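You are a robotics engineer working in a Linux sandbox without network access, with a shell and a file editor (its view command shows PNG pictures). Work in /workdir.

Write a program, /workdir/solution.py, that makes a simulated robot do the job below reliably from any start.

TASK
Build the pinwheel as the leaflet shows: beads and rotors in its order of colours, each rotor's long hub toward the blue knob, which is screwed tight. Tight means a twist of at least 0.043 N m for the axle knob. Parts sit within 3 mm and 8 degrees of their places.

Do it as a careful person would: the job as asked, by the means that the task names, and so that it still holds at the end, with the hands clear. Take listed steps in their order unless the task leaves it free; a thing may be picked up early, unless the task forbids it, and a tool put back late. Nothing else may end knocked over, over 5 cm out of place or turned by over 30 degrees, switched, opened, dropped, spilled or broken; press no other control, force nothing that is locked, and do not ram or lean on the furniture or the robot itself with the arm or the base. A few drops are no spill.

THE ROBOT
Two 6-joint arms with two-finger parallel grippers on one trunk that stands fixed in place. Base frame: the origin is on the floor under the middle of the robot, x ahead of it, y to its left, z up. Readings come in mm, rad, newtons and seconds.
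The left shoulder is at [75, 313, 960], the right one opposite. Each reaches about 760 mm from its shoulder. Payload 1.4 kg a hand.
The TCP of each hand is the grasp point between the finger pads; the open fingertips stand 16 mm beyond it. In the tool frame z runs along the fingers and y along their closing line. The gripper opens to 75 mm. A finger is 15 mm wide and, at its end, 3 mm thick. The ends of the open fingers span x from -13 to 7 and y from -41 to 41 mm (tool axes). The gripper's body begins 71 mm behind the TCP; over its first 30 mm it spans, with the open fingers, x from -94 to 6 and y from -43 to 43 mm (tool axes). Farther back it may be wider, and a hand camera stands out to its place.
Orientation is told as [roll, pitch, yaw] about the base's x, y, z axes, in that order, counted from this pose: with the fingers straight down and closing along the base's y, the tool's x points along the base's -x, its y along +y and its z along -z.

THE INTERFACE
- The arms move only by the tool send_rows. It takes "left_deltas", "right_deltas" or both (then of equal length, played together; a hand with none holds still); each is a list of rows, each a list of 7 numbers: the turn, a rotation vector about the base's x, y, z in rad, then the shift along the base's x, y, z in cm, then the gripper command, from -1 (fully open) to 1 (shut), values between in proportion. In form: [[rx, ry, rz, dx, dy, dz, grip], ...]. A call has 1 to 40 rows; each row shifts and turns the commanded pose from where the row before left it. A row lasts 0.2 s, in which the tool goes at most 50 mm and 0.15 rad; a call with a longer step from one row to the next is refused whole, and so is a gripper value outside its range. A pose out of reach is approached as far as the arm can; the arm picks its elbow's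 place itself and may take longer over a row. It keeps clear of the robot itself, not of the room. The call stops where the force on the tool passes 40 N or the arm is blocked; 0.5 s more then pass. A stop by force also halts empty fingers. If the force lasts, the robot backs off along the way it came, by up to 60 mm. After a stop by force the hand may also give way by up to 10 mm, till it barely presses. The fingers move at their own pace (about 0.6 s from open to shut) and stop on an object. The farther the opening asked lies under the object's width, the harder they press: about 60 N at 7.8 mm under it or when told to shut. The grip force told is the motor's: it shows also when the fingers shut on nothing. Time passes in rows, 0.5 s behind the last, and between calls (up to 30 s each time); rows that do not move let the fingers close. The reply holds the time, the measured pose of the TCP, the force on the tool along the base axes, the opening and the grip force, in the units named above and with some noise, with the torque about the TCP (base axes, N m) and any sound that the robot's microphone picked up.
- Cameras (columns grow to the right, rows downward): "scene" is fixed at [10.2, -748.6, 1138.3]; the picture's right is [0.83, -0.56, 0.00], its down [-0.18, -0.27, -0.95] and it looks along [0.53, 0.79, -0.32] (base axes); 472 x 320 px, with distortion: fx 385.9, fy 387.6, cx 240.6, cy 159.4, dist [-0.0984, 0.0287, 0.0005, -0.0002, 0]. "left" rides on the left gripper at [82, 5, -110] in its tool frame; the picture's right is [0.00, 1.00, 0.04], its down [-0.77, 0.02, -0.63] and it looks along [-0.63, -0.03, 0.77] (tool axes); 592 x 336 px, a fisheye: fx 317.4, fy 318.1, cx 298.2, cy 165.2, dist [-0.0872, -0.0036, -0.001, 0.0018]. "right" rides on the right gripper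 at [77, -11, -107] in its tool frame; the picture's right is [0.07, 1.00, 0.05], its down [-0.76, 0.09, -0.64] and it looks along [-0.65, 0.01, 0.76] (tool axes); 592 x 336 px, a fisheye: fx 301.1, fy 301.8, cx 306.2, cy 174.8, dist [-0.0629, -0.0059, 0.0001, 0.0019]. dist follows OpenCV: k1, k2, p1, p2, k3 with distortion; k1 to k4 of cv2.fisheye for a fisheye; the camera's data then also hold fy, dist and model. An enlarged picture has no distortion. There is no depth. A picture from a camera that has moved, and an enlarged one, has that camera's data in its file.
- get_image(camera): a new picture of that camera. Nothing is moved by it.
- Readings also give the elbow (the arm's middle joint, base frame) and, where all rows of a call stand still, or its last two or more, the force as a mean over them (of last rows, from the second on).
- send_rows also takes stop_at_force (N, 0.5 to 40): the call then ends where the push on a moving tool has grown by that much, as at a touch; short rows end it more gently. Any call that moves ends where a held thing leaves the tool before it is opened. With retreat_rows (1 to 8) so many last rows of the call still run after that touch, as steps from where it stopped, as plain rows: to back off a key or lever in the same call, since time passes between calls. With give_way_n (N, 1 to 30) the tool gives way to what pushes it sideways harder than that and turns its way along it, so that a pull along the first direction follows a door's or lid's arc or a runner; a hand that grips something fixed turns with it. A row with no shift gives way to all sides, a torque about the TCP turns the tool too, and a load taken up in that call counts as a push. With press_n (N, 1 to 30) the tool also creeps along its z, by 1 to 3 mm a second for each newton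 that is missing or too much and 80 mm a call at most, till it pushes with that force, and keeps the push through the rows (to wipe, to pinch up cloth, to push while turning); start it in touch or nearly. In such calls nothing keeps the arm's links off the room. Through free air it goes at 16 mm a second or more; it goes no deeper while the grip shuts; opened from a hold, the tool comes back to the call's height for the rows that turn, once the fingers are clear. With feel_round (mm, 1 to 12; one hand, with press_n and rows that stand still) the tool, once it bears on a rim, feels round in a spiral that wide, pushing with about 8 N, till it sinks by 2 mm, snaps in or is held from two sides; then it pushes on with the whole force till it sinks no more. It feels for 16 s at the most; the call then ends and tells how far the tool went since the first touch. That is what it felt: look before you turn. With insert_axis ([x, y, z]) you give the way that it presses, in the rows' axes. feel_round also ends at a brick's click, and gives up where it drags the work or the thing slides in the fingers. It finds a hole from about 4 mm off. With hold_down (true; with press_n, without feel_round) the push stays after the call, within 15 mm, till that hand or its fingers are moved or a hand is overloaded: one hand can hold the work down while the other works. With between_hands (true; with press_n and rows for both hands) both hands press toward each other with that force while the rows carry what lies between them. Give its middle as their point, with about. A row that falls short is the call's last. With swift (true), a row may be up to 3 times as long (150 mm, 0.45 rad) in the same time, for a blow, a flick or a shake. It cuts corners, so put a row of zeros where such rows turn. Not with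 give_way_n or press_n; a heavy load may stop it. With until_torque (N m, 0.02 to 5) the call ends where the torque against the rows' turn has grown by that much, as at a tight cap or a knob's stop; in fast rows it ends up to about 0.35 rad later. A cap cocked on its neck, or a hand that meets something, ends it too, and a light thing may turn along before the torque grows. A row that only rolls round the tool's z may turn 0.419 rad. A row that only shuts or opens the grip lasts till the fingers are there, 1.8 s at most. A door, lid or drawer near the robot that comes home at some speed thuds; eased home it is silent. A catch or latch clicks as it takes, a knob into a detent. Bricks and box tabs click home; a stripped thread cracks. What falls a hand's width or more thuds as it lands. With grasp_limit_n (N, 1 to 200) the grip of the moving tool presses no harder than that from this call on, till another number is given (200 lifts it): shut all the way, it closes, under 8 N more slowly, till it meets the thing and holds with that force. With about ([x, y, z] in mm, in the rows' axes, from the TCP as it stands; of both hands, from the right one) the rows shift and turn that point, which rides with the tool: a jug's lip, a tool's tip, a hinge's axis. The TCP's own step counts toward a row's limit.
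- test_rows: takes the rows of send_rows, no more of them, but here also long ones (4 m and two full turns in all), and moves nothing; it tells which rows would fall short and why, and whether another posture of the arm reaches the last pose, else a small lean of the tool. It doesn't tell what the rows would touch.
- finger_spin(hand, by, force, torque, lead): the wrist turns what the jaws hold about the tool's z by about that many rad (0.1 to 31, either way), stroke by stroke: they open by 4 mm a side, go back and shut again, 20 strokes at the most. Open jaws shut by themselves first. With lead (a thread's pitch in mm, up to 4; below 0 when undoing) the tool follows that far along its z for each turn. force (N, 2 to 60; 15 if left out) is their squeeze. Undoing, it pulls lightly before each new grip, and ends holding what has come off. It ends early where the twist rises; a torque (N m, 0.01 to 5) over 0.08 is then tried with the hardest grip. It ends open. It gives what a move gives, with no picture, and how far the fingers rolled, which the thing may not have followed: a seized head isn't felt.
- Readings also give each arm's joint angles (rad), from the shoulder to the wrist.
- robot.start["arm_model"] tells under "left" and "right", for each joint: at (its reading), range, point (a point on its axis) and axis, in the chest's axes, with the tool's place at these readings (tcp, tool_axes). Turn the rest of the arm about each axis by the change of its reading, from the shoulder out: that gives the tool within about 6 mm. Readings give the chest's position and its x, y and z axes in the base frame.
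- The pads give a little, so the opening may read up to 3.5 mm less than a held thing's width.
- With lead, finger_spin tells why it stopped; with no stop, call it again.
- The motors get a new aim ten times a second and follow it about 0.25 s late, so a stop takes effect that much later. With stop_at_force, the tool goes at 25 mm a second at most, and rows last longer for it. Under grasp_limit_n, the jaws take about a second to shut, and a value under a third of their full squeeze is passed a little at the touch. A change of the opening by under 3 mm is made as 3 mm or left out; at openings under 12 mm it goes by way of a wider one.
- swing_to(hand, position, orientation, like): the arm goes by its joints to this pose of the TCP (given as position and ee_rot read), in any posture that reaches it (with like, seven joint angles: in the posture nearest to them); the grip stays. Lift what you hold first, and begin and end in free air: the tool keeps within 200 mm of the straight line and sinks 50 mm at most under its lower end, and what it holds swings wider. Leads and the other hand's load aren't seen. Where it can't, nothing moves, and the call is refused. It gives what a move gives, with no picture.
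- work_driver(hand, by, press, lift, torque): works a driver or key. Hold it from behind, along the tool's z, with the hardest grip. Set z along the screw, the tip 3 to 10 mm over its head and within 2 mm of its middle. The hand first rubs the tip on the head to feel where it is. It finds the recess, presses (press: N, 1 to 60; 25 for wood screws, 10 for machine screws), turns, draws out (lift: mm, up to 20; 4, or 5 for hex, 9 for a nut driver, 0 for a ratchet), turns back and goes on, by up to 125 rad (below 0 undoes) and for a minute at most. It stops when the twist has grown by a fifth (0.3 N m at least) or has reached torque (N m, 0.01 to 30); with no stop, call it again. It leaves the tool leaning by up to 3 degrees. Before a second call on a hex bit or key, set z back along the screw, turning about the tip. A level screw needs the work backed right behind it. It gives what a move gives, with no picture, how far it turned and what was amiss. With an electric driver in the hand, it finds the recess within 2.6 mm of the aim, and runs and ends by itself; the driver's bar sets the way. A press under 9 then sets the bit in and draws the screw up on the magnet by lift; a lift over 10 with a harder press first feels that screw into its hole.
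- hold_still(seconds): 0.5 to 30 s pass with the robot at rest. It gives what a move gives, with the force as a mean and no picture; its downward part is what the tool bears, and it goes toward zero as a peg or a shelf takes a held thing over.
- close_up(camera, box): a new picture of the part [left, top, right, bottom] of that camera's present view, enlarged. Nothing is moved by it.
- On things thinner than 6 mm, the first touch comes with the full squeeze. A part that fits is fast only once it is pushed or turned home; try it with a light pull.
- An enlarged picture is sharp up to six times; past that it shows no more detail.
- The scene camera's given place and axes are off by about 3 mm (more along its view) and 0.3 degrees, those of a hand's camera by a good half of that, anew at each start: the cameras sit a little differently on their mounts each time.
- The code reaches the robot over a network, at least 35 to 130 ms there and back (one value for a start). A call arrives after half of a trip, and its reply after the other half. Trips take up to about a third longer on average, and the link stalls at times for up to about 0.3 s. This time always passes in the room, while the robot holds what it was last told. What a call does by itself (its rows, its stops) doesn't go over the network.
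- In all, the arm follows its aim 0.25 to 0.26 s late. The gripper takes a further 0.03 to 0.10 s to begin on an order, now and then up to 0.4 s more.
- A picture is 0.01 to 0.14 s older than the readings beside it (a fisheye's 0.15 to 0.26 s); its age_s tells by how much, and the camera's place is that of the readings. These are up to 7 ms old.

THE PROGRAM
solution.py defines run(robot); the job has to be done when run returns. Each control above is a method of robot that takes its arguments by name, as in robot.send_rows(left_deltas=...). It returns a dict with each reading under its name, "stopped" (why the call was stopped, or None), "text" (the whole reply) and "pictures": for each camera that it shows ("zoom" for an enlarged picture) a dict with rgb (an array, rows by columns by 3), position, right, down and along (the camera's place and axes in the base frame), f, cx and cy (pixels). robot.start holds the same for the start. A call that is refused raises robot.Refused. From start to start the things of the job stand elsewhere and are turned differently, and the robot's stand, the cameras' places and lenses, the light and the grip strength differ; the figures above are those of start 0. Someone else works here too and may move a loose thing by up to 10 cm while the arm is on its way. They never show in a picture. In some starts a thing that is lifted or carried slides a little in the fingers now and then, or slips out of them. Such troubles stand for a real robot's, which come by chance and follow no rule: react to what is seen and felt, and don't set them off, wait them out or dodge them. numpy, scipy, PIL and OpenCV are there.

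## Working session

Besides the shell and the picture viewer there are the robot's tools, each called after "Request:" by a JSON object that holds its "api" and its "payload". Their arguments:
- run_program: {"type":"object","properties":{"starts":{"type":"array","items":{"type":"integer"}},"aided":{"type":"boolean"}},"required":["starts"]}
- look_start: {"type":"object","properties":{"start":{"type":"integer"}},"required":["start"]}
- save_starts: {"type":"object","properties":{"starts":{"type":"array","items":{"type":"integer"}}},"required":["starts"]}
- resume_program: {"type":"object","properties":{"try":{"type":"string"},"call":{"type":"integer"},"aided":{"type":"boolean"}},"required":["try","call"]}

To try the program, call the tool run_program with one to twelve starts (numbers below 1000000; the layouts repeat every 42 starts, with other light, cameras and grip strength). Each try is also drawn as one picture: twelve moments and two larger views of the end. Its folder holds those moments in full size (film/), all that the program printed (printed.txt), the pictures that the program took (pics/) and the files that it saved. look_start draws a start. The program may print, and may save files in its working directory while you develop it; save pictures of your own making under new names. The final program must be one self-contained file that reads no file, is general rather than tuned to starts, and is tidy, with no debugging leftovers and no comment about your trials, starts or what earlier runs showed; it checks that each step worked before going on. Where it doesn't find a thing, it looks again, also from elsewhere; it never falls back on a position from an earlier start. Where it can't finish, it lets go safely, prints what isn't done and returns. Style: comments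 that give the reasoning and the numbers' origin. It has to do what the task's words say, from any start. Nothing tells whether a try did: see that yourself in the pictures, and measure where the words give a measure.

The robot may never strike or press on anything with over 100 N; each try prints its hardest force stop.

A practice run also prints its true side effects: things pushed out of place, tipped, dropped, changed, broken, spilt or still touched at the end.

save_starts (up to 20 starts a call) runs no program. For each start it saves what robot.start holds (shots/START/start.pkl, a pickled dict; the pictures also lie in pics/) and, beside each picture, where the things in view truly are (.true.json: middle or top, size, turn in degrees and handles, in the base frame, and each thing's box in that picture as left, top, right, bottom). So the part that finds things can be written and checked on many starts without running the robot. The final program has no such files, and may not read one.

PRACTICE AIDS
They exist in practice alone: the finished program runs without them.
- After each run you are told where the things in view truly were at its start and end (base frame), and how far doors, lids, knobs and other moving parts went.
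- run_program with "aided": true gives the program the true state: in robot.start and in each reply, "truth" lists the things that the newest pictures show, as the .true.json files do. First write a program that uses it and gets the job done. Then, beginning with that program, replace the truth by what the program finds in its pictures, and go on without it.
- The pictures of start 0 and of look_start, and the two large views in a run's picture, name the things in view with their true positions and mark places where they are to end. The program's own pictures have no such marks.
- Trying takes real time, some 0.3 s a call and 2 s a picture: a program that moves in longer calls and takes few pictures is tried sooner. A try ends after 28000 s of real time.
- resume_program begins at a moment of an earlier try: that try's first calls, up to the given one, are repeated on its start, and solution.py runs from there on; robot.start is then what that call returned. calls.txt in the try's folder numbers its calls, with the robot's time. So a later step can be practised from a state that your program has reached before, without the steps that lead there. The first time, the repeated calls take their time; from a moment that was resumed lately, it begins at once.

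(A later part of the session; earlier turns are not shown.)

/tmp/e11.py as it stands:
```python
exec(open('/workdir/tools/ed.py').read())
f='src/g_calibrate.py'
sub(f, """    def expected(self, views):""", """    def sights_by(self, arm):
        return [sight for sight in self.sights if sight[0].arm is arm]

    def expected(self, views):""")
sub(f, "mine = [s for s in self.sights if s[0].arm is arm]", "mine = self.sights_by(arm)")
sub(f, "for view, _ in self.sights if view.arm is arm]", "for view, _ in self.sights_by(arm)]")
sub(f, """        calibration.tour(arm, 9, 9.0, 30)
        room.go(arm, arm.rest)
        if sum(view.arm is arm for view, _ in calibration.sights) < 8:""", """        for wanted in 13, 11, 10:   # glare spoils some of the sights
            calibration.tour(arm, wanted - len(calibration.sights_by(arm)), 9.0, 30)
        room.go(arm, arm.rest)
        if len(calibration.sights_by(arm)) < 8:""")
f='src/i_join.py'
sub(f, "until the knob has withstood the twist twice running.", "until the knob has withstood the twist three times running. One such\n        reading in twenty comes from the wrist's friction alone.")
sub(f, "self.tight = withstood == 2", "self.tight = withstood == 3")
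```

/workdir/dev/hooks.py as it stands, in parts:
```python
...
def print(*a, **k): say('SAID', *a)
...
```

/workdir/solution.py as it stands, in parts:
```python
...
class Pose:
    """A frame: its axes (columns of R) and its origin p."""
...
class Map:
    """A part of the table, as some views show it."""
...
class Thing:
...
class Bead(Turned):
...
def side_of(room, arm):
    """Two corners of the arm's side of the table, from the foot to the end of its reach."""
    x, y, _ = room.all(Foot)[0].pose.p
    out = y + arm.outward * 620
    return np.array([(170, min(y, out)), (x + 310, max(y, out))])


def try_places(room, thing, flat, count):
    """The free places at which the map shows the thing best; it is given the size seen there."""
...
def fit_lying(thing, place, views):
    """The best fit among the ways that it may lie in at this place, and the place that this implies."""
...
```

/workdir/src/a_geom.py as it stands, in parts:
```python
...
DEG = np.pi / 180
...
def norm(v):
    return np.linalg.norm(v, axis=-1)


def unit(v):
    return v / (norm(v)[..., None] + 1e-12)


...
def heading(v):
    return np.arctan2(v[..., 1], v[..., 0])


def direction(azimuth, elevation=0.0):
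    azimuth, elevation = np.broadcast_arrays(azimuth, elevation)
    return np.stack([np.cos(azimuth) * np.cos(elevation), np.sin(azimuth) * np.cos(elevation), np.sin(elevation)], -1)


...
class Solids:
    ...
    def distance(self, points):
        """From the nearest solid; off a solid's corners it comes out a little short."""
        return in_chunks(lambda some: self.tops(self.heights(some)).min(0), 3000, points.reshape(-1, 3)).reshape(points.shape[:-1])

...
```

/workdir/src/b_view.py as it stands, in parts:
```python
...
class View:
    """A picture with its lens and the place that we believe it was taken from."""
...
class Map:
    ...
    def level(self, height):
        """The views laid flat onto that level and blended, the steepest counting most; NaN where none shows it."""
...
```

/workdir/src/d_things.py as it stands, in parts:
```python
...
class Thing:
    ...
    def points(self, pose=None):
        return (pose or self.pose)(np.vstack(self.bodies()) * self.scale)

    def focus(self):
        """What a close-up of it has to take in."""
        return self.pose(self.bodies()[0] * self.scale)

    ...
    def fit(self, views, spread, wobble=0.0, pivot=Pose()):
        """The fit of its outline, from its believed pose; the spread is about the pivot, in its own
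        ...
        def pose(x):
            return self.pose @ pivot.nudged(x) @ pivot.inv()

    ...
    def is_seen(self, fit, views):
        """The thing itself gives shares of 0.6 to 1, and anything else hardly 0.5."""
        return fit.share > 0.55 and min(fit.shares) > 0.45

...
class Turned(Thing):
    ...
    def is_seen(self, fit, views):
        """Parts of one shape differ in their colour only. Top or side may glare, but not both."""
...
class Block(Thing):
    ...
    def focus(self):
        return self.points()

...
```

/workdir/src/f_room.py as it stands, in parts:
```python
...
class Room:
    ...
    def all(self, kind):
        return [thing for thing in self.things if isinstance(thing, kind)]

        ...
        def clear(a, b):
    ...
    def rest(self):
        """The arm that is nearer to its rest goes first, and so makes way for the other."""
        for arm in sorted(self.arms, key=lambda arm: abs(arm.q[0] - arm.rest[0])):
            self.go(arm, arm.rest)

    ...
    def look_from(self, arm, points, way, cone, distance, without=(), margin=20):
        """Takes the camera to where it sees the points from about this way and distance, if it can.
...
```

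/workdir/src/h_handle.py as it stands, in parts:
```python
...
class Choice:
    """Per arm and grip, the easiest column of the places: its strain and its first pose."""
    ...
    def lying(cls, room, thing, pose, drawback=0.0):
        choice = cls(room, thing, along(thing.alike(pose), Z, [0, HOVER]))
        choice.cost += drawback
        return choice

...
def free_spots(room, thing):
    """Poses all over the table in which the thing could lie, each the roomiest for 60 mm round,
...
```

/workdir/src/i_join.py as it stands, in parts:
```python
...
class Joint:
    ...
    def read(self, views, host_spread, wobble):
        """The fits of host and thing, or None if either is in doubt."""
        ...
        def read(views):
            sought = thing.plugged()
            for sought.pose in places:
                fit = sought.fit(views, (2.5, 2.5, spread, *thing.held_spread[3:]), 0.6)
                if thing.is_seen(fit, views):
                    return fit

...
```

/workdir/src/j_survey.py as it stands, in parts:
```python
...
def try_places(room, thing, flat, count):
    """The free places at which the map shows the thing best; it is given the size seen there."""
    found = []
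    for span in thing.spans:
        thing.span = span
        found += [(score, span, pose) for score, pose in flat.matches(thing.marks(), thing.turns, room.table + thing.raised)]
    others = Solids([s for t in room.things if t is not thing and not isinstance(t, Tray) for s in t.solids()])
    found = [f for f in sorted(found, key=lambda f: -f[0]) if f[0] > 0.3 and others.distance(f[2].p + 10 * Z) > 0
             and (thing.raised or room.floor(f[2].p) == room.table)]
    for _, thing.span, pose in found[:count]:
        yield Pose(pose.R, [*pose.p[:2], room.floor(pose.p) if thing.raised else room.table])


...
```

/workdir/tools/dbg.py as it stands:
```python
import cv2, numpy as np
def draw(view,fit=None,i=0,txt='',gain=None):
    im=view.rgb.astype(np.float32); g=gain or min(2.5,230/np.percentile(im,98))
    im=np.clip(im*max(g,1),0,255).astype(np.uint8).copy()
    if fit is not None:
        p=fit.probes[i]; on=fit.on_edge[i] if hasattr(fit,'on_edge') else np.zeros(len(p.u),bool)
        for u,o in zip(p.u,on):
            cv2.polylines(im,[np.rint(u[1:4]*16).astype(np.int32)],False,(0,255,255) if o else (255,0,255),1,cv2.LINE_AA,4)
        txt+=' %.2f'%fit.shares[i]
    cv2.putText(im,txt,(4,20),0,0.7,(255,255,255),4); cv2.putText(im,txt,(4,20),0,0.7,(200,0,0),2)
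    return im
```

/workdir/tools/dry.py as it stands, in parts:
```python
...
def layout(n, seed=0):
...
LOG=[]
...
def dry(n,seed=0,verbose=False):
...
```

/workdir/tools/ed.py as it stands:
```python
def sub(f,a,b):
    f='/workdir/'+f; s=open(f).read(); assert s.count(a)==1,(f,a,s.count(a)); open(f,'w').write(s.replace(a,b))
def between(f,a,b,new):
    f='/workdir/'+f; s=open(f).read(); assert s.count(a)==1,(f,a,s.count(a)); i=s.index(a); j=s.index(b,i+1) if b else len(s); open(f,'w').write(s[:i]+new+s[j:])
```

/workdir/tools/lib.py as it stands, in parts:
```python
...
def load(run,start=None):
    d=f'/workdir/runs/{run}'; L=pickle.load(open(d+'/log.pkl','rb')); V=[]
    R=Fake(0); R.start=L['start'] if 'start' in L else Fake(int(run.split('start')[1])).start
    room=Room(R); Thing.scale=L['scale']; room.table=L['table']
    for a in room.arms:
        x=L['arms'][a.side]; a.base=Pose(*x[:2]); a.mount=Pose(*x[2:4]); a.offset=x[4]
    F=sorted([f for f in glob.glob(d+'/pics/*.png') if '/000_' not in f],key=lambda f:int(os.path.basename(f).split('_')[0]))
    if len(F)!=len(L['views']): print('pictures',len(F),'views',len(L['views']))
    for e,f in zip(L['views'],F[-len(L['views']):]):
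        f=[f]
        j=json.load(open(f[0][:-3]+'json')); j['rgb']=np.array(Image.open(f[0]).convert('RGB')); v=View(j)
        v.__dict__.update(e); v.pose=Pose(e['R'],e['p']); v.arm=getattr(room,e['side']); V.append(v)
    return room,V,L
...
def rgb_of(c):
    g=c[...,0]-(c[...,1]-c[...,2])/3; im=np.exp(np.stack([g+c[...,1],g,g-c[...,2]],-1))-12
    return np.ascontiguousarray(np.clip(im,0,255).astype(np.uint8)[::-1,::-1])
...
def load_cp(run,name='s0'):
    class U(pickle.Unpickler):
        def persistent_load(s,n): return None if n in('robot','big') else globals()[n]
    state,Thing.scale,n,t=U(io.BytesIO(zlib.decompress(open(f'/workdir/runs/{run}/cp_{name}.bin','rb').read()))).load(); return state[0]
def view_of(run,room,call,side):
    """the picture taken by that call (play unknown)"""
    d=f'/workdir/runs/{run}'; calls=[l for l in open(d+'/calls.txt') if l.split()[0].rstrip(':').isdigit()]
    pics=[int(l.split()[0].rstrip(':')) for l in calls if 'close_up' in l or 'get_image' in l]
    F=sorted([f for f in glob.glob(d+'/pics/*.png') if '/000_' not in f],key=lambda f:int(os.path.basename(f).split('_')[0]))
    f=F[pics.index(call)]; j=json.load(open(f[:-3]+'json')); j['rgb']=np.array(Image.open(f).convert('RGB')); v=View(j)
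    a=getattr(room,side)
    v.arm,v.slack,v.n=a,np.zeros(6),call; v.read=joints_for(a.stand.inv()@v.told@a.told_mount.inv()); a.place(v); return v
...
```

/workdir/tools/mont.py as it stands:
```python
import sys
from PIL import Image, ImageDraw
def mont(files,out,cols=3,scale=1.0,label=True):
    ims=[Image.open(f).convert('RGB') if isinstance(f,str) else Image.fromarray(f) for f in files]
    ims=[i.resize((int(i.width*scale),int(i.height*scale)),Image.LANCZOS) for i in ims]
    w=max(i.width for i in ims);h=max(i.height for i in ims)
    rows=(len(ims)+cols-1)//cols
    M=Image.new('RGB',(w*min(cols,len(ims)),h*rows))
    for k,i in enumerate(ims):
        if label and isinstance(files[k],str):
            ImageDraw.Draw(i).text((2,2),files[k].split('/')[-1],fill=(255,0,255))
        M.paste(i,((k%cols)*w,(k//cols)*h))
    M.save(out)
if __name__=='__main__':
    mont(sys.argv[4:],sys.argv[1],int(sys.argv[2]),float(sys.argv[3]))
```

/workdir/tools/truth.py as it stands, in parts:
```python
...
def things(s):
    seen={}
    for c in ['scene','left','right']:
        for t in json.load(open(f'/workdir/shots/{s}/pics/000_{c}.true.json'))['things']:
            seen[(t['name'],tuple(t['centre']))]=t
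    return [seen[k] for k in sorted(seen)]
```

```bash
cd /workdir; cat > /tmp/t4.py <<'E'
exec(open('/workdir/tools/lib.py').read())
room=load_cp('051_start58','s0'); b=[t for t in room.all(Bead) if t.colour=='white'][0]; arm=room.left
for n in 88,153:
    v=view_of('051_start58',room,n,'left')
    f=b.fit([v],np.multiply(b.lying_spread,2),0.7); print(f.share,f.pose.p,b.is_seen(f,[v]))
E
python /tmp/t4.py; grep -n "TINTS" -B1 -A1 runs/051_start58/*.py 2>/dev/null | head -20; ls runs/051_start58 | grep -v "^f0\|cp_"; ls -la /tmp/e*.py | tail -12; grep -l TINTS /tmp/e*.py
```

```text
0.9848484848484849 [436.49 325.54 745.09] True
0.9821428571428571 [438.11 325.51 743.54] True
425-# The last two of those axes for each plastic at its palest. Glare makes orange as good as yellow.
426:TINTS = {"green": (-0.35, 0.4), "orange": (0.2, 0.5), "yellow": (0.2, 0.5), "white": (0, 0.08), "blue": (0, -0.4)}
427-
--
593-        tint = max(tints, key=norm)
594:        return super().is_seen(fit, views) and min(TINTS.values(), key=lambda t: norm(t - tint)) == TINTS[self.colour]
595-
calls.txt
film
film.png
log.pkl
log.txt
pics
printed.txt
solution.py
-rw-r--r-- 1 agent agent 9446 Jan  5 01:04 /tmp/e.py
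-rw-r--r-- 1 agent agent  965 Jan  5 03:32 /tmp/e1.py
-rw-r--r-- 1 agent agent  779 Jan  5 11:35 /tmp/e10.py
-rw-r--r-- 1 agent agent 1125 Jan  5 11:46 /tmp/e11.py
-rw-r--r-- 1 agent agent 3731 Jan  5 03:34 /tmp/e2.py
-rw-r--r-- 1 agent agent  290 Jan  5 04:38 /tmp/e3.py
-rw-r--r-- 1 agent agent  579 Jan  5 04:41 /tmp/e4.py
-rw-r--r-- 1 agent agent 9187 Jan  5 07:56 /tmp/e5.py
-rw-r--r-- 1 agent agent  518 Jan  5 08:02 /tmp/e6.py
-rw-r--r-- 1 agent agent 1886 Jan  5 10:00 /tmp/e7.py
-rw-r--r-- 1 agent agent  900 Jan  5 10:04 /tmp/e8.py
-rw-r--r-- 1 agent agent 1498 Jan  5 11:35 /tmp/e9.py
```

```bash
cd /workdir; for f in "def find_part" "def look_from" "def viewpoints"; do diff <(grep -A17 "$f" runs/051_start58/solution.py) <(cat src/*.py | grep -A17 "$f"); done; sed -n 86,92p runs/051_start58/calls.txt | cut -c1-150
```

```text
19,37d18
< --
< def find_part(room, arm, thing, flat):
<     n = COUNT[0]; r = _fp(room, arm, thing, flat)
<     if not r or COUNT[0] - n > 5: say('find', thing, r, COUNT[0] - n, thing.pose.p)
<     return r
< FIRST, LAST = 0, 11
< _survey, _mount, _steps, _run, _build = survey, mount, steps, run, build; ST = []
< def survey(room): DRAW[0] = True; say('calibrated %.4f' % Thing.scale); _survey(room)
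< def steps(room):
<     ST[:] = _steps(room); say([s[0].colour for s in ST]); return ST[:LAST]
< def mount(room, *a): checkpoint('s%d' % (len(room.built) - 1), (room, list(ST))); _mount(room, *a)
< _fa = find_again
< def find_again(room, thing): was = thing.pose; _fa(room, thing); say('found again', thing, pp(thing.pose), 'was', pp(was))
< def build(room):
<     ROOM.append(room)
<     try:
<         if not BLOB: return _build(room)
<         old, ST[:] = restore(room.left.robot, BLOB); room.__dict__.update(old.__dict__); DRAW[0] = True
<         for thing, host, depth in ST[len(room.built) - 1:LAST]: mount(room, thing, host, depth); room.built.append(thing)
10,13c10
<         seen = camera[i].inv()(points)
<         good = arm.lens.inside(arm.lens.project(seen, Pose()), 12).all(1)
<         good &= ~Solids(arm.screens(arm.mount.inv())).hide(np.zeros(3), seen).any(1)
<         i = i[good]
---
>         i = i[arm.sees(camera[i].inv()(points), 12).all(1)]
18a16,18
>         """Takes the camera to where it sees the points from about this way and distance, if it can.
>         It strays by up to three times the cone's angle, and goes farther off, where it has to."""
>         n = 8000
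86 223.9 s close_up
87 226.0 s send_rows
88 226.5 s close_up
89 230.6 s send_rows
90 231.1 s close_up
91 234.4 s send_rows
92 235.0 s close_up
```

```bash
cd /workdir; cat > /tmp/t4.py <<'E'
import sys; sys.argv=['x']
exec(open('/workdir/tools/dry.py').read())
L=pickle.load(open('runs/051_start58/log.pkl','rb'))
for n in 88,153,195:
  room=load_cp('051_start58','s0'); b=[t for t in room.all(Bead) if t.colour=='white'][0]; arm=room.left
  room.right.read=room.right.aim=room.right.rest.copy()
  e=[e for e in L['views'] if e['n']==n][0]; arm.read=arm.aim=e['read'].copy(); print(n,e['fits'].keys(),[(f[1],f[2]) for f in e['fits'].values()],e['p'],arm.q/DEG)
  back=heading(arm.stand.p-b.pose.p); LOG.clear()
  r=room.look_from(arm,b.focus(),direction(back+1,62*DEG),0.25,190,room.all(Tray)+[b]); w=(arm.pose@arm.mount).p-b.pose.p
  print(r,norm(w).round(),((heading(w)-back+np.pi)%(2*np.pi)-np.pi).round(2),(np.arcsin(unit(w)[2])/DEG).round(),LOG)
print([(str(t),t.pose.p.round()) for t in room.things])
E
python /tmp/t4.py; python tools/mont.py /tmp/m.jpg 4 0.6 runs/051_start58/f0088_Bead.jpg runs/051_start58/f0153_Bead.jpg runs/051_start58/f0155_Bead.jpg runs/051_start58/f0195_Bead.jpg
```

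```text
88 dict_keys(['white bead']) [(array([436.98, 324.82, 744.98]), np.float64(1.0))] [382.13 397.99 934.73] [16.41 51.55 70.42 62.91 -7.65 -0.04]
True 209.0 0.96 63.0 []
153 dict_keys(['white bead']) [(array([438.03, 324.71, 743.51]), np.float64(0.9821428571428571))] [376.69 412.69 972.73] [  40.58   23.26  134.52   28.49  -45.09 -111.41]
True 216.0 1.0 64.0 []
195 dict_keys(['white bead']) [(array([437.6 , 325.38, 743.64]), np.float64(1.0))] [387.55 394.38 926.56] [ -5.2   32.22 103.87  58.19  -5.57  74.89]
True 202.0 0.98 65.0 []
[('brown foot', array([475.,   5., 769.])), ('white leaflet', array([658.,  32., 738.])), ('wooden sticktray', array([425., 241., 738.])), ('wooden stick', array([540., 204., 756.])), ('green bead', array([434., 411., 740.])), ('orange bead', array([585., 357., 739.])), ('brown block', array([487., 236., 744.])), ('yellow spacer', array([299., 167., 738.])), ('yellow spacer', array([299., 167., 738.])), ('wooden tray', array([ 481., -288.,  738.])), ('green rotor', array([ 397., -184.,  744.])), ('white rotor', array([ 411., -382.,  744.])), ('orange rotor', array([ 522., -203.,  744.])), ('blue knob', array([ 613., -364.,  745.])), ('white bead', array([438., 325., 744.]))]
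```

View /tmp/m.jpg

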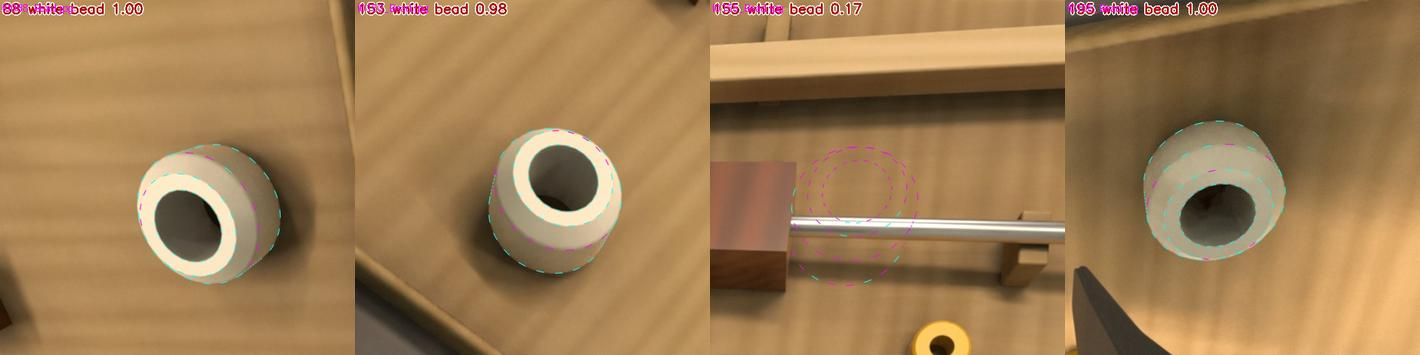

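```bash
cd /workdir; cat > /tmp/t4.py <<'E'
import sys; sys.argv=['x']
exec(open('/workdir/tools/dry.py').read())
run='051_start58'
L=pickle.load(open(f'runs/{run}/log.pkl','rb'))
room=load_cp(run,'s0'); arm=room.left
room.right.read=room.right.aim=room.right.rest.copy(); room.things=room.things[:5]
V=[]
for e in L['views']:
    if 64<e['n']<79 or e['n']==88:
        v=view_of(run,room,e['n'],'left'); v.pose=Pose(e['R'],e['p']); v.screens=e['screens']; V.append(v)
    if e['n']==88: arm.read=arm.aim=e['read'].copy(); q88=arm.read.copy()
low,high=side_of(room,arm); flat=Map(V[:-1],low,high,2); b=Bead(Pose(),'white')
for place in try_places(room,b,flat,4):
    b.pose=place; back=heading(arm.stand.p-place.p); arm.read=arm.aim=q88.copy()
    print(place.p,[room.look_from(arm,b.focus(),direction(back+s,62*DEG),0.25,190,room.all(Tray)+[b]) for s in (1,-1)])
    Thing.fit=_fit; f,p=fit_lying(b,place,V[-1:]); print(f.share,f.shares,f.pose.p,f.pose.R.round(2).tolist())
E
python /tmp/t4.py; grep -n "def find_part" -A18 runs/051_start58/solution.py | head -20
```

```text
[436.   323.46 743.57] [True, True]
1987:def find_part(room, arm, thing, flat):
1988-    """A place counts if the part's outline fits close-ups from two sides."""
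1989-    for place in try_places(room, thing, flat, 4):
1990-        thing.pose = place @ thing.lies()[0]
1991-        views, back, focus = [], heading(arm.stand.p - place.p), thing.focus()
1992-        for side in (-1, 1):
1993-            if not room.look_from(arm, focus, direction(back + side, 62 * DEG), 0.25, 190, room.all(Tray) + [thing]):
1994-                break
1995-            views.append(room.picture(arm, focus, [thing], 25))
1996-            fit, place = fit_lying(thing, place, views)
1997-            if not thing.is_seen(fit, views):
1998-                break
1999-        else:
2000-            thing.pose, thing.spans = fit.pose, [thing.span]
2001-            return True
2002-    return False
2003-
2004-
2005-def survey(room):
--Traceback (most recent call last):
  File "/tmp/t4.py", line 16, in <module>
    Thing.fit=_fit; f,p=fit_lying(b,place,V[-1:]); print(f.share,f.shares,f.pose.p,f.pose.R.round(2).tolist())
                        ~~~~~~~~~^^^^^^^^^^^^^^^^
  File "/workdir/src/j_survey.py", line 64, in fit_lying
    fit, lie = max(fits, key=lambda pair: pair[0].score)
               ~~~^^^^^^^^^^^^^^^^^^^^^^^^^^^^^^^^^^^^^^
  File "/workdir/src/j_survey.py", line 64, in <lambda>
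    fit, lie = max(fits, key=lambda pair: pair[0].score)
                                          ^^^^^^^^^^^^^
AttributeError: 'FF' object has no attribute 'score'. Did you mean: 'share'?
```

```bash
cd /workdir; sed -n 584,595p runs/051_start58/solution.py; diff <(grep -A12 "def look_from" runs/051_start58/solution.py | head -13) <(cat src/*.py | grep -A12 "def look_from"); diff <(grep -A10 "def go_to_first" runs/051_start58/solution.py | head -11) <(cat src/*.py | grep -A10 "def go_to_first"); diff <(grep -A42 "def route" runs/051_start58/solution.py | head -43) <(cat src/*.py | grep -A42 "def route")
```

```text
        return part

    def is_seen(self, fit, views):
        """Parts of one shape differ in their colour only. Top or side may glare, but not both."""
        tints = []
        for view in views:
            facing = heading(fit.pose.inv()(view.pose.p)) + np.linspace(-0.9, 0.9, 24)
            for spots in ring(0.75 * self.radius, self.height), direction(facing) * self.radius + 0.7 * self.height * Z:
                tints.append(np.median(colour_axes(view.sample(view.project(fit.pose(spots * self.scale)))), 0)[1:])
        tint = max(tints, key=norm)
        return super().is_seen(fit, views) and min(TINTS.values(), key=lambda t: norm(t - tint)) == TINTS[self.colour]
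```

```bash
cd /workdir; ls /tmp/drydone; grep -h "FAIL\|AGAIN" /tmp/dry4.txt /tmp/dry5.txt | cut -c1-230; pkill -f dryall; pkill -f tools/dry.py; grep -c sights_by src/g_calibrate.py; cat src/g_calibrate.py
```

```text
/tmp/drydone
5 4 [539. -33.] FAIL the blue knob couldn't be fitted 28s |sti r3.0 x x x |bea l2.6 |bea l2.7 |bea l3.0 |blo l1.2 r2.9 |spa r5.0 |rot r3.8 |rot r2.3 |rot r2.4 |spa r5.5 |kno AGAIN AGAIN AGAIN AGAIN AGAIN AGAIN AGAIN AGAIN
17 4 [555.  -5.] ok 47s |sti l1.2 l2.5 |bea l2.8 |bea l2.9 |bea l2.8 |blo AGAIN l5.2 r3.7 |spa l1.1 r3.0 |rot r3.9 |rot r2.4 |rot r2.5 |spa l1.3 r4.2 |kno r7.6 r2.8 arc -55 75
17 5 [532. -12.] ok 32s |sti l1.2 l2.1 |bea l3.0 |bea l3.0 |bea l3.0 |blo AGAIN l1.7 l3.8 |spa l3.0 |rot AGAIN AGAIN AGAIN AGAIN AGAIN AGAIN r2.7 l4.3 |rot r2.3 l3.6 |rot l3.3 |spa l4.0 |kno r2.8 l3.0 arc -45 75
0


# ---------------------------------------------------------------- calibration
# The hands are read some degrees and up to 30 mm off, and the fits leave half a millimetre.
# So both cameras first look at the foot from many postures. That gives each arm's errors, the
# foot's place and the kit's scale, all in one frame in which the table is level.

class Calibration:
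    # What is expected beforehand. Per arm: shift and turn of its base, the same of its camera's
    # mount, zero errors of five joints. Then the foot's place, its turn and the kit's scale.
    ARM = [10, 8, 3, 0.015, 0.015, 0.02, 1.5, 1.5, 2, 0.004, 0.004, 0.004, 0.03, 0.03, 0.05, 0.05, 0.05]
    PRIOR = np.array(ARM + ARM + [50, 50, 30, 0.2, 0.03])

    def __init__(self, room, foot):
        self.room, self.foot, self.first = room, foot, foot.pose
        self.x, self.doubt = np.zeros(len(self.PRIOR)), np.eye(len(self.PRIOR))
        self.sights = []    # each a view and the foot's pose in its camera's frame, at scale 1

    def adopt(self, x):
        x = x * self.PRIOR
        self.room.left.set_errors(x[:17])
        self.room.right.set_errors(x[17:34])
        self.foot.pose = self.first.stepped(np.r_[x[34:37], 0, 0, x[37]])
        Thing.scale = 1 + x[38]
        self.room.table = self.foot.pose.p[2] - Foot.height * Thing.scale

    def expected(self, views):
        arm = views[0].arm
        camera = arm.tool(arm.true(np.array([v.read for v in views]), np.array([v.slack for v in views]))) @ arm.mount
        seen = camera.inv() @ self.foot.pose
        return Pose(seen.R, seen.p / Thing.scale)

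    def misfit(self, x):
        self.adopt(x)
        misses = []
        for arm in self.room.arms:
            mine = [s for s in self.sights if s[0].arm is arm]
            if mine:
                seen = Pose([s[1].R for s in mine], [s[1].p for s in mine])
                misses.append(self.expected([s[0] for s in mine]).step_to(seen) / [0.5, 0.5, 0.6, 0.003, 0.003, 0.002])
        return np.vstack(misses)

    def add(self, view, pose):
        seen = view.pose.inv() @ squared_with(pose, self.foot.pose)
        self.sights.append((view, Pose(seen.R, seen.p / Thing.scale)))
        result = least_squares(lambda x: np.r_[self.misfit(x).ravel(), x], self.x, loss="soft_l1", f_scale=2, max_nfev=12)
        self.x, self.doubt = result.x, np.linalg.inv(result.jac.T @ result.jac)
        self.adopt(self.x)

    def sight(self, arm):
        """Looks for the foot as widely as the doubt that is left calls for."""
        guesses = []
        for x in [*RANDOM.multivariate_normal(self.x, self.doubt, 20), self.x]:
            self.adopt(x)
            guesses.append((arm.pose @ arm.mount).inv() @ self.foot.pose)
        spread = np.std([Pose().step_to(guesses[-1].inv() @ g) for g in guesses], 0) + [1, 1, 1, 0.005, 0.005, 0.005]
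        view = self.room.picture(arm, self.foot.points(), [self.foot], 8 + 2.5 * spread[:3].max())
        guess = self.foot.pose
        if spread[:3].max() > 6:
            guess = Pose(guess.R, [*foot_places(view, self.room.table), guess.p][0])
        fit = fit_foot(view, [guess], np.minimum(spread, [6, 6, 12, 0.06, 0.06, 0.06]))
        if fit:
            self.add(view, fit.pose)

    def tour(self, arm, count, stride, margin):
        """Sights from postures as unlike those so far as the room allows."""
        n = 5000
        ways = direction(RANDOM.uniform(-np.pi, np.pi, n), np.arcsin(RANDOM.uniform(0.45, 1, n)))
        q, _ = self.room.viewpoints(arm, self.foot.points(), ways, RANDOM.uniform(200, 400, n), [self.foot])
        q = q[norm(q - arm.q) < max(stride, np.percentile(norm(q - arm.q), 3))]
        q = q[self.room.gauge(arm)(q) > margin]
        visited = [arm.true(view.read, view.slack) for view, _ in self.sights if view.arm is arm]
        stops = []
        for _ in range(min(count, len(q))):
            stops.append(q[norm(q[:, None] - np.array(visited + stops)).min(1).argmax()])
        while stops:
            if self.room.go_to_first(arm, [stops.pop(int(norm(stops - arm.q).argmin()))], margin) is not None:
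                self.sight(arm)


def squared_with(pose, other):
    """The pose of a square thing, turned by whole quarters to agree best with the other."""
    return max((pose @ Pose(rot(Z, k * np.pi / 2)) for k in range(4)), key=lambda p: p.x @ other.x)


def foot_places(view, table):
    """Where the foot may be, on that part of the table where both arms can work."""
    foot = Foot(Pose())
    found = Map([view], (200, -400), (800, 400), 4).matches(foot.marks(), foot.turns, table)
    return [(pose @ foot.resting()).p for score, pose in found if score > 0.3]


def fit_foot(view, guesses, spread):
    fit = max((Foot(guess).fit([view], spread) for guess in guesses), key=lambda f: f.score)
    fit = Foot(fit.pose).fit([view], [2, 2, 4, 0.02, 0.02, 0.02])
    # A true fit lays over 80 % of the outline on edges, a false one under 60 %.
    return fit if fit.share > 0.72 and fit.count > 40 else None


def feet_in_sight(room, arm, table):
    """Close-ups from where the camera is, each with what may be the foot's pose."""
    for place in foot_places(room.picture(arm, without=room.things), table)[:3]:
        view = room.picture(arm, place + drum(95, -30, 0), room.things)
        fit = fit_foot(view, [Pose(rot(Z, turn * DEG), place) for turn in range(0, 90, 15)], [8, 8, 20, 0.07, 0.07, 0.1])
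        if fit and angle_between(fit.pose.z, Z) < 10 * DEG:
            yield view, fit.pose


def foot_sights(room, arm):
    """Nothing is known of the table yet, so the arm stays high."""
    for yaw, pitch in ((35, 1.5), (25, 1.3), (50, 1.5), (10, 1.5), (45, 1.2), (65, 1.3), (-10, 1.3)):
        room.make_way(arm)
        room.go(arm, np.array([-arm.outward * yaw * DEG, 0.1, 1.4, pitch, 0, 0]))
        # Any likely height will do to lay out the picture; the fit finds the distance from the size.
        yield from feet_in_sight(room, arm, arm.stand.p[2] - 180)


def find_foot(room):
    """A sight by each camera. Uncalibrated, they agree within 45 mm if both are of the foot."""
    for left in foot_sights(room, room.left):
        for right in foot_sights(room, room.right):
            if norm(left[1].p - right[1].p) < 80:
                return left, right
    raise Trouble("the foot wasn't found")


def calibrate(room):
    room.rest()
    first = find_foot(room)
    seen = first[0][1]
    foot = Foot(Pose(rot(Z, heading(seen.x)), seen.p))
    room.things, room.built = [foot], [foot]
    calibration = Calibration(room, foot)
    for view, pose in first:
        calibration.add(view, pose)
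    # Until they are surveyed: low things anywhere on the table, and the leaflet behind the foot.
    behind = [(x, y, z) for y in (-600, 600) for x, z in ((10, 0), (120, 250), (900, 0), (900, 250))]
    room.unknown = [room.layer(50), hull(foot.pose.p + behind)]
    for arm in room.arms:   # a resting arm is less in the other's way when it is turned outward
        arm.rest[0] = arm.outward * np.clip((room.elbow_room(arm) - 420) / 330, 0, 0.3)
    room.rest()
    for arm in room.arms:
        calibration.tour(arm, 3, 1.3, 45)
        calibration.tour(arm, 9, 9.0, 30)
        room.go(arm, arm.rest)
        if sum(view.arm is arm for view, _ in calibration.sights) < 8:
            raise Trouble(f"the {arm.side} camera doesn't see the foot well enough to calibrate its arm")


def follow_foot(room):
    """If the foot has been moved, all that is built has gone with it."""
    foot = room.built[0]
    for arm in room.arms:
        room.make_way(arm)
        if room.look_from(arm, foot.points(), direction(heading(arm.stand.p - foot.pose.p), 55 * DEG), 0.3, 330, room.built, 40):
            for _, pose in feet_in_sight(room, arm, room.table):
                step = foot.pose.step_to(squared_with(pose, foot.pose)) * [1, 1, 0, 0, 0, 1]
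                return room.move_built(foot, foot.pose.stepped(step))
```

```bash
cd /workdir; grep -B14 "^17 5" /tmp/dry5.txt | cut -c1-200; grep -B4 "^17 4" /tmp/dry4.txt | cut -c1-200; python /tmp/e11.py; cat > /tmp/e12.py <<'E'
exec(open('/workdir/tools/ed.py').read())
sub('src/j_survey.py',"others.distance(f[2].p + 10 * Z) > 0","others.distance(f[2].p + [4 * Z, 10 * Z]).min() > 0")
sub('src/d_things.py','"blue": (0, -0.4)}','"blue": (0, -0.34)}')
E
python /tmp/e12.py; grep -c sights_by src/g_calibrate.py
```

```text
10 5 [490. -55.] ok 34s |sti l1.9 |bea l2.7 |bea l2.6 |bea l2.7 |blo l0.9 r2.5 |spa l1.4 r3.0 |rot r2.5 |rot r2.3 |rot r2.4 |spa r6.5 |kno r1.5 r3.0 arc -50 75
11 5 [543. -72.] ok 32s |sti r2.1 |bea l5.9 |bea l3.0 |bea r2.7 |blo l0.9 r4.6 |spa l3.3 |rot r0.9 l3.9 |rot r0.9 l2.6 |rot r1.1 l2.6 |spa l4.1 |kno r1.1 l2.9 arc -59 95
12 5 [403.   3.] ok 29s |sti r3.2 |bea l2.3 |bea l2.6 |bea l2.4 |blo l1.3 r2.6 |spa l5.1 |rot r2.6 |rot r2.7 |rot r2.5 |spa l1.6 r4.0 |kno r5.5 arc -70 65
13 5 [462. -86.] ok 30s |sti r2.5 |bea l3.1 |bea l2.6 |bea l3.1 |blo l0.9 r2.3 |spa r3.9 |rot r2.8 |rot r2.5 |rot r2.5 |spa r7.7 |kno r1.5 r3.2 arc -55 70
14 5 [477.  -2.] ok 34s |sti l1.8 |bea l2.4 |bea l2.2 |bea l2.3 |blo l1.3 l3.5 |spa l1.2 r3.0 |rot r2.9 |rot r2.4 |rot r2.3 |spa r5.6 |kno r3.2 arc -35 65
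15 5 [ 495. -131.] ok 28s |sti l3.0 |bea l2.9 |bea l3.6 |bea l3.1 |blo r2.5 |spa l5.0 |rot r3.4 |rot r3.4 |rot r3.3 |spa l5.6 |kno r1.4 r3.2 arc -85 65
16 5 [430.   3.] ok 26s |sti l1.8 |bea l2.3 |bea l2.5 |bea l2.5 |blo l2.6 |spa l3.7 |rot r2.8 |rot r2.8 |rot r2.9 |spa l5.3 |kno r3.9 arc -45 80
no grip suits the brown block; starting that step afresh
no grip suits the orange rotor; starting that step afresh
no grip suits the orange rotor; starting that step afresh
no grip suits the orange rotor; starting that step afresh
no grip suits the orange rotor; starting that step afresh
no grip suits the orange rotor; starting that step afresh
no grip suits the orange rotor; starting that step afresh
17 5 [532. -12.] ok 32s |sti l1.2 l2.1 |bea l3.0 |bea l3.0 |bea l3.0 |blo AGAIN l1.7 l3.8 |spa l3.0 |rot AGAIN AGAIN AGAIN AGAIN AGAIN AGAIN r2.7 l4.3 |rot r2.3 l3.6 |rot l3.3 |spa l4.0 |kno r2.8 l3.0
14 4 [446. -42.] ok 27s |sti l1.7 |bea l2.6 |bea l2.5 |bea l2.6 |blo l2.9 |spa l3.8 |rot r3.1 |rot r2.9 |rot r3.0 |spa l4.8 |kno r4.2 arc -50 70
15 4 [510. -32.] ok 25s |sti l2.2 |bea l2.7 |bea l2.7 |bea l2.7 |blo l0.9 r2.7 |spa r4.4 |rot r2.3 |rot r2.2 |rot r2.3 |spa r5.3 |kno r3.9 arc -45 65
16 4 [419. -23.] ok 45s |sti l1.5 |bea l2.3 |bea l2.5 |bea l2.4 |blo l2.3 |spa l3.0 |rot r0.7 l3.8 |rot r1.2 l3.2 |rot l1.0 l2.5 |spa l4.7 |kno r1.0 l2.9 arc -40 105
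no grip suits the brown block; starting that step afresh
17 4 [555.  -5.] ok 47s |sti l1.2 l2.5 |bea l2.8 |bea l2.9 |bea l2.8 |blo AGAIN l5.2 r3.7 |spa l1.1 r3.0 |rot r3.9 |rot r2.4 |rot r2.5 |spa l1.3 r4.2 |kno r7.6 r2.8 arc -55 75
5
```

```bash
cd /workdir; grep -n "4 \* Z, 10" src/j_survey.py | cut -c1-80; grep -n "0.34" src/d_things.py | cut -c1-60; cat > /tmp/d5.py <<'E'
import sys; sys.argv=['x']
exec(open('/workdir/tools/dry.py').read())
for n,seed in ((17,0),(17,5),(17,4)):
    room=layout(n,seed); print(n,seed,[(str(t).split()[1],t.pose.p[:2].round().tolist(),round(getattr(t,'span',0) or 0)) for t in room.things])
    for k in (max(room.all(Rotor),key=lambda r:r.span),room.all(Block)[0]):
        for rep in range(2):
            sp=free_spots(room,k); c=[Choice.lying(room,k,*s) for s in sp]
            print('  ',k,len(sp),[(s[0].p[:2].round().tolist(),x.cost.min(1).round(1).tolist()) for s,x in zip(sp,c) if np.isfinite(x.cost.min(1)).all() or isinstance(k,Rotor)])
E
python /tmp/d5.py; cat shots/17/pics/000_scene.true.json | python -c "
import json,sys
j=json.load(sys.stdin)
for t in (j if isinstance(j,list) else j['things']): print(t['name'],t['centre'],t.get('size'))"
```

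```text
42:    found = [f for f in sorted(found, key=lambda f: -f[0]) if f[0] > 0.3 and 
12:TINTS = {"green": (-0.35, 0.4), "orange": (0.2, 0.5), "ye
17 0 [('foot', [503.0, 67.0], 0), ('stick', [404.0, 232.0], 0), ('block', [403.0, 332.0], 0), ('rotor', [588.0, -119.0], 66), ('bead', [557.0, 394.0], 0), ('rotor', [481.0, -238.0], 52), ('bead', [371.0, 512.0], 0), ('rotor', [468.0, -94.0], 38), ('bead', [304.0, 503.0], 0), ('spacer', [392.0, 293.0], 0), ('spacer', [359.0, 327.0], 0), ('knob', [678.0, -240.0], 0), ('sticktray', [460.0, 355.0], 134), ('tray', [556.0, -150.0], 140), ('leaflet', [717.0, 169.0], 0)]
   orange rotor 1 [([461.0, 398.0], [1.8, inf])]
   orange rotor 2 [([435.0, 401.0], [1.8, inf]), ([498.0, 353.0], [2.3, inf])]
   brown block 13 [([500.0, 177.0], [0.4, 1.1]), ([397.0, 127.0], [0.5, 0.5]), ([406.0, 42.0], [0.7, 0.8]), ([432.0, 186.0], [9.2, 14.3]), ([461.0, -157.0], [4.3, 3.3])]
   brown block 13 [([497.0, 168.0], [0.5, 2.8]), ([414.0, 151.0], [0.6, 0.8]), ([415.0, 8.0], [0.8, 0.8]), ([402.0, 68.0], [1.9, 2.0]), ([378.0, 256.0], [3.0, 5.3])]
17 5 [('foot', [532.0, -12.0], 0), ('stick', [443.0, 158.0], 0), ('block', [447.0, 258.0], 0), ('rotor', [607.0, -202.0], 66), ('bead', [604.0, 312.0], 0), ('rotor', [493.0, -315.0], 52), ('bead', [425.0, 440.0], 0), ('rotor', [488.0, -170.0], 38), ('bead', [358.0, 435.0], 0), ('spacer', [434.0, 220.0], 0), ('spacer', [403.0, 256.0], 0), ('knob', [690.0, -328.0], 0), ('sticktray', [505.0, 278.0], 134), ('tray', [573.0, -231.0], 140), ('leaflet', [751.0, 78.0], 0)]
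   orange rotor 3 [([505.0, 325.0], [1.8, inf]), ([416.0, 42.0], [1.9, 2.0]), ([542.0, 276.0], [2.2, inf])]
   orange rotor 2 [([498.0, 323.0], [1.6, inf]), ([544.0, 247.0], [2.7, inf])]
   brown block 11 [([530.0, 97.0], [0.5, 1.1]), ([431.0, 81.0], [0.4, 0.5]), ([435.0, 7.0], [1.8, 2.1]), ([444.0, 245.0], [2.2, 6.4])]
   brown block 12 [([487.0, 85.0], [0.5, 0.8]), ([420.0, 57.0], [0.5, 0.4]), ([435.0, -26.0], [0.7, 0.7]), ([558.0, 120.0], [2.3, 3.7])]
17 4 [('foot', [555.0, -5.0], 0), ('stick', [445.0, 153.0], 0), ('block', [438.0, 253.0], 0), ('rotor', [652.0, -185.0], 66), ('bead', [588.0, 325.0], 0), ('rotor', [553.0, -311.0], 52), ('bead', [394.0, 430.0], 0), ('rotor', [530.0, -168.0], 38), ('bead', [328.0, 417.0], 0), ('spacer', [430.0, 213.0], 0), ('spacer', [394.0, 245.0], 0), ('knob', [750.0, -300.0], 0), ('sticktray', [493.0, 280.0], 134), ('tray', [622.0, -218.0], 140), ('leaflet', [761.0, 110.0], 0)]
   orange rotor 2 [([515.0, 334.0], [1.9, inf]), ([459.0, 303.0], [2.2, inf])]
   orange rotor 2 [([483.0, 321.0], [1.6, inf]), ([535.0, 252.0], [2.8, inf])]
   brown block 12 [([437.0, 68.0], [0.5, 0.6]), ([516.0, 105.0], [0.7, 1.2]), ([471.0, -73.0], [0.7, 0.7]), ([450.0, 4.0], [2.6, 3.0]), ([419.0, 173.0], [3.9, 5.1])]
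   brown block 12 [([445.0, 63.0], [0.5, 0.5]), ([468.0, -74.0], [0.7, 0.5]), ([506.0, 104.0], [1.0, 1.6])]
pinwheel foot [503.0, 67.0, 750.0] [104.0, 104.0, 30.0]
square stick [492.0, 257.0, 754.0] [11.0, 11.0, 180.0]
axle block [454.0, 331.0, 757.0] [25.0, 28.0, 125.0]
pinwheel rotor [588.0, -119.0, 752.0] [131.0, 121.0, 25.0]
large bead [557.0, 394.0, 754.0] [32.0, 32.0, 28.0]
pinwheel rotor [481.0, -238.0, 752.0] [103.0, 95.0, 25.0]
large bead [371.0, 512.0, 749.0] [32.0, 32.0, 28.0]
pinwheel rotor [468.0, -94.0, 752.0] [75.0, 69.0, 25.0]
large bead [304.0, 503.0, 749.0] [32.0, 32.0, 28.0]
axle spacer [392.0, 293.0, 745.0] [15.0, 15.0, 9.0]
axle spacer [359.0, 327.0, 745.0] [15.0, 15.0, 9.0]
axle knob [678.0, -240.0, 746.0] [25.0, 25.0, 13.0]
stick parts tray [460.0, 355.0, 746.0] [268.0, 268.0, 22.0]
rotor tray [556.0, -150.0, 742.0] [280.0, 280.0, 15.0]
```

```bash
cd /workdir; cat > /tmp/t5.py <<'E'
exec(open('/workdir/tools/lib.py').read())
done={}; ims=[]
for d in sorted(glob.glob('/workdir/runs/05[135]_start*'))[::-1]:
    run=os.path.basename(d); lay=int(run.split('start')[1])%42
    if lay in done: continue
    try: L=pickle.load(open(d+'/log.pkl','rb')); room=load_cp(run,'s0')
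    except Exception as e: continue
    done[lay]=1
    F=sorted([f for f in glob.glob(d+'/pics/*.png') if '/000_' not in f],key=lambda f:int(os.path.basename(f).split('_')[0])); V=[]
    for e,f in zip(L['views'],F):
        if 'zoom' in f or e['n']>200: continue
        j=json.load(open(f[:-3]+'json')); j['rgb']=np.array(Image.open(f).convert('RGB')); v=View(j); v.pose=Pose(e['R'],e['p']); v.screens=e['screens']; V.append(v)
    m=Map(V[2:],(50,-500),(700,500),3); im=rgb_of(np.nan_to_num(m.level(room.table),nan=2.5))
    P=lambda p:(int((500-p[1])/3),int((700-p[0])/3))
    pts=np.array([P(p) for t in room.all((Tray,Foot)) for p in t.points()]); cv2.polylines(im,[cv2.convexHull(pts)],True,(255,0,0))
    f=room.things[0].pose.p
    for r in 150,200,250: cv2.circle(im,P(f),r//3,(0,0,255))
    cv2.putText(im,str(lay),(3,20),0,0.7,(255,255,0),2); ims.append(im)
while len(ims)%5: ims.append(0*ims[0])
cv2.imwrite('/tmp/m.jpg',np.vstack([np.hstack(ims[i:i+5]) for i in range(0,len(ims),5)])[...,::-1])
E
python /tmp/t5.py
```

```text
(no output)
```

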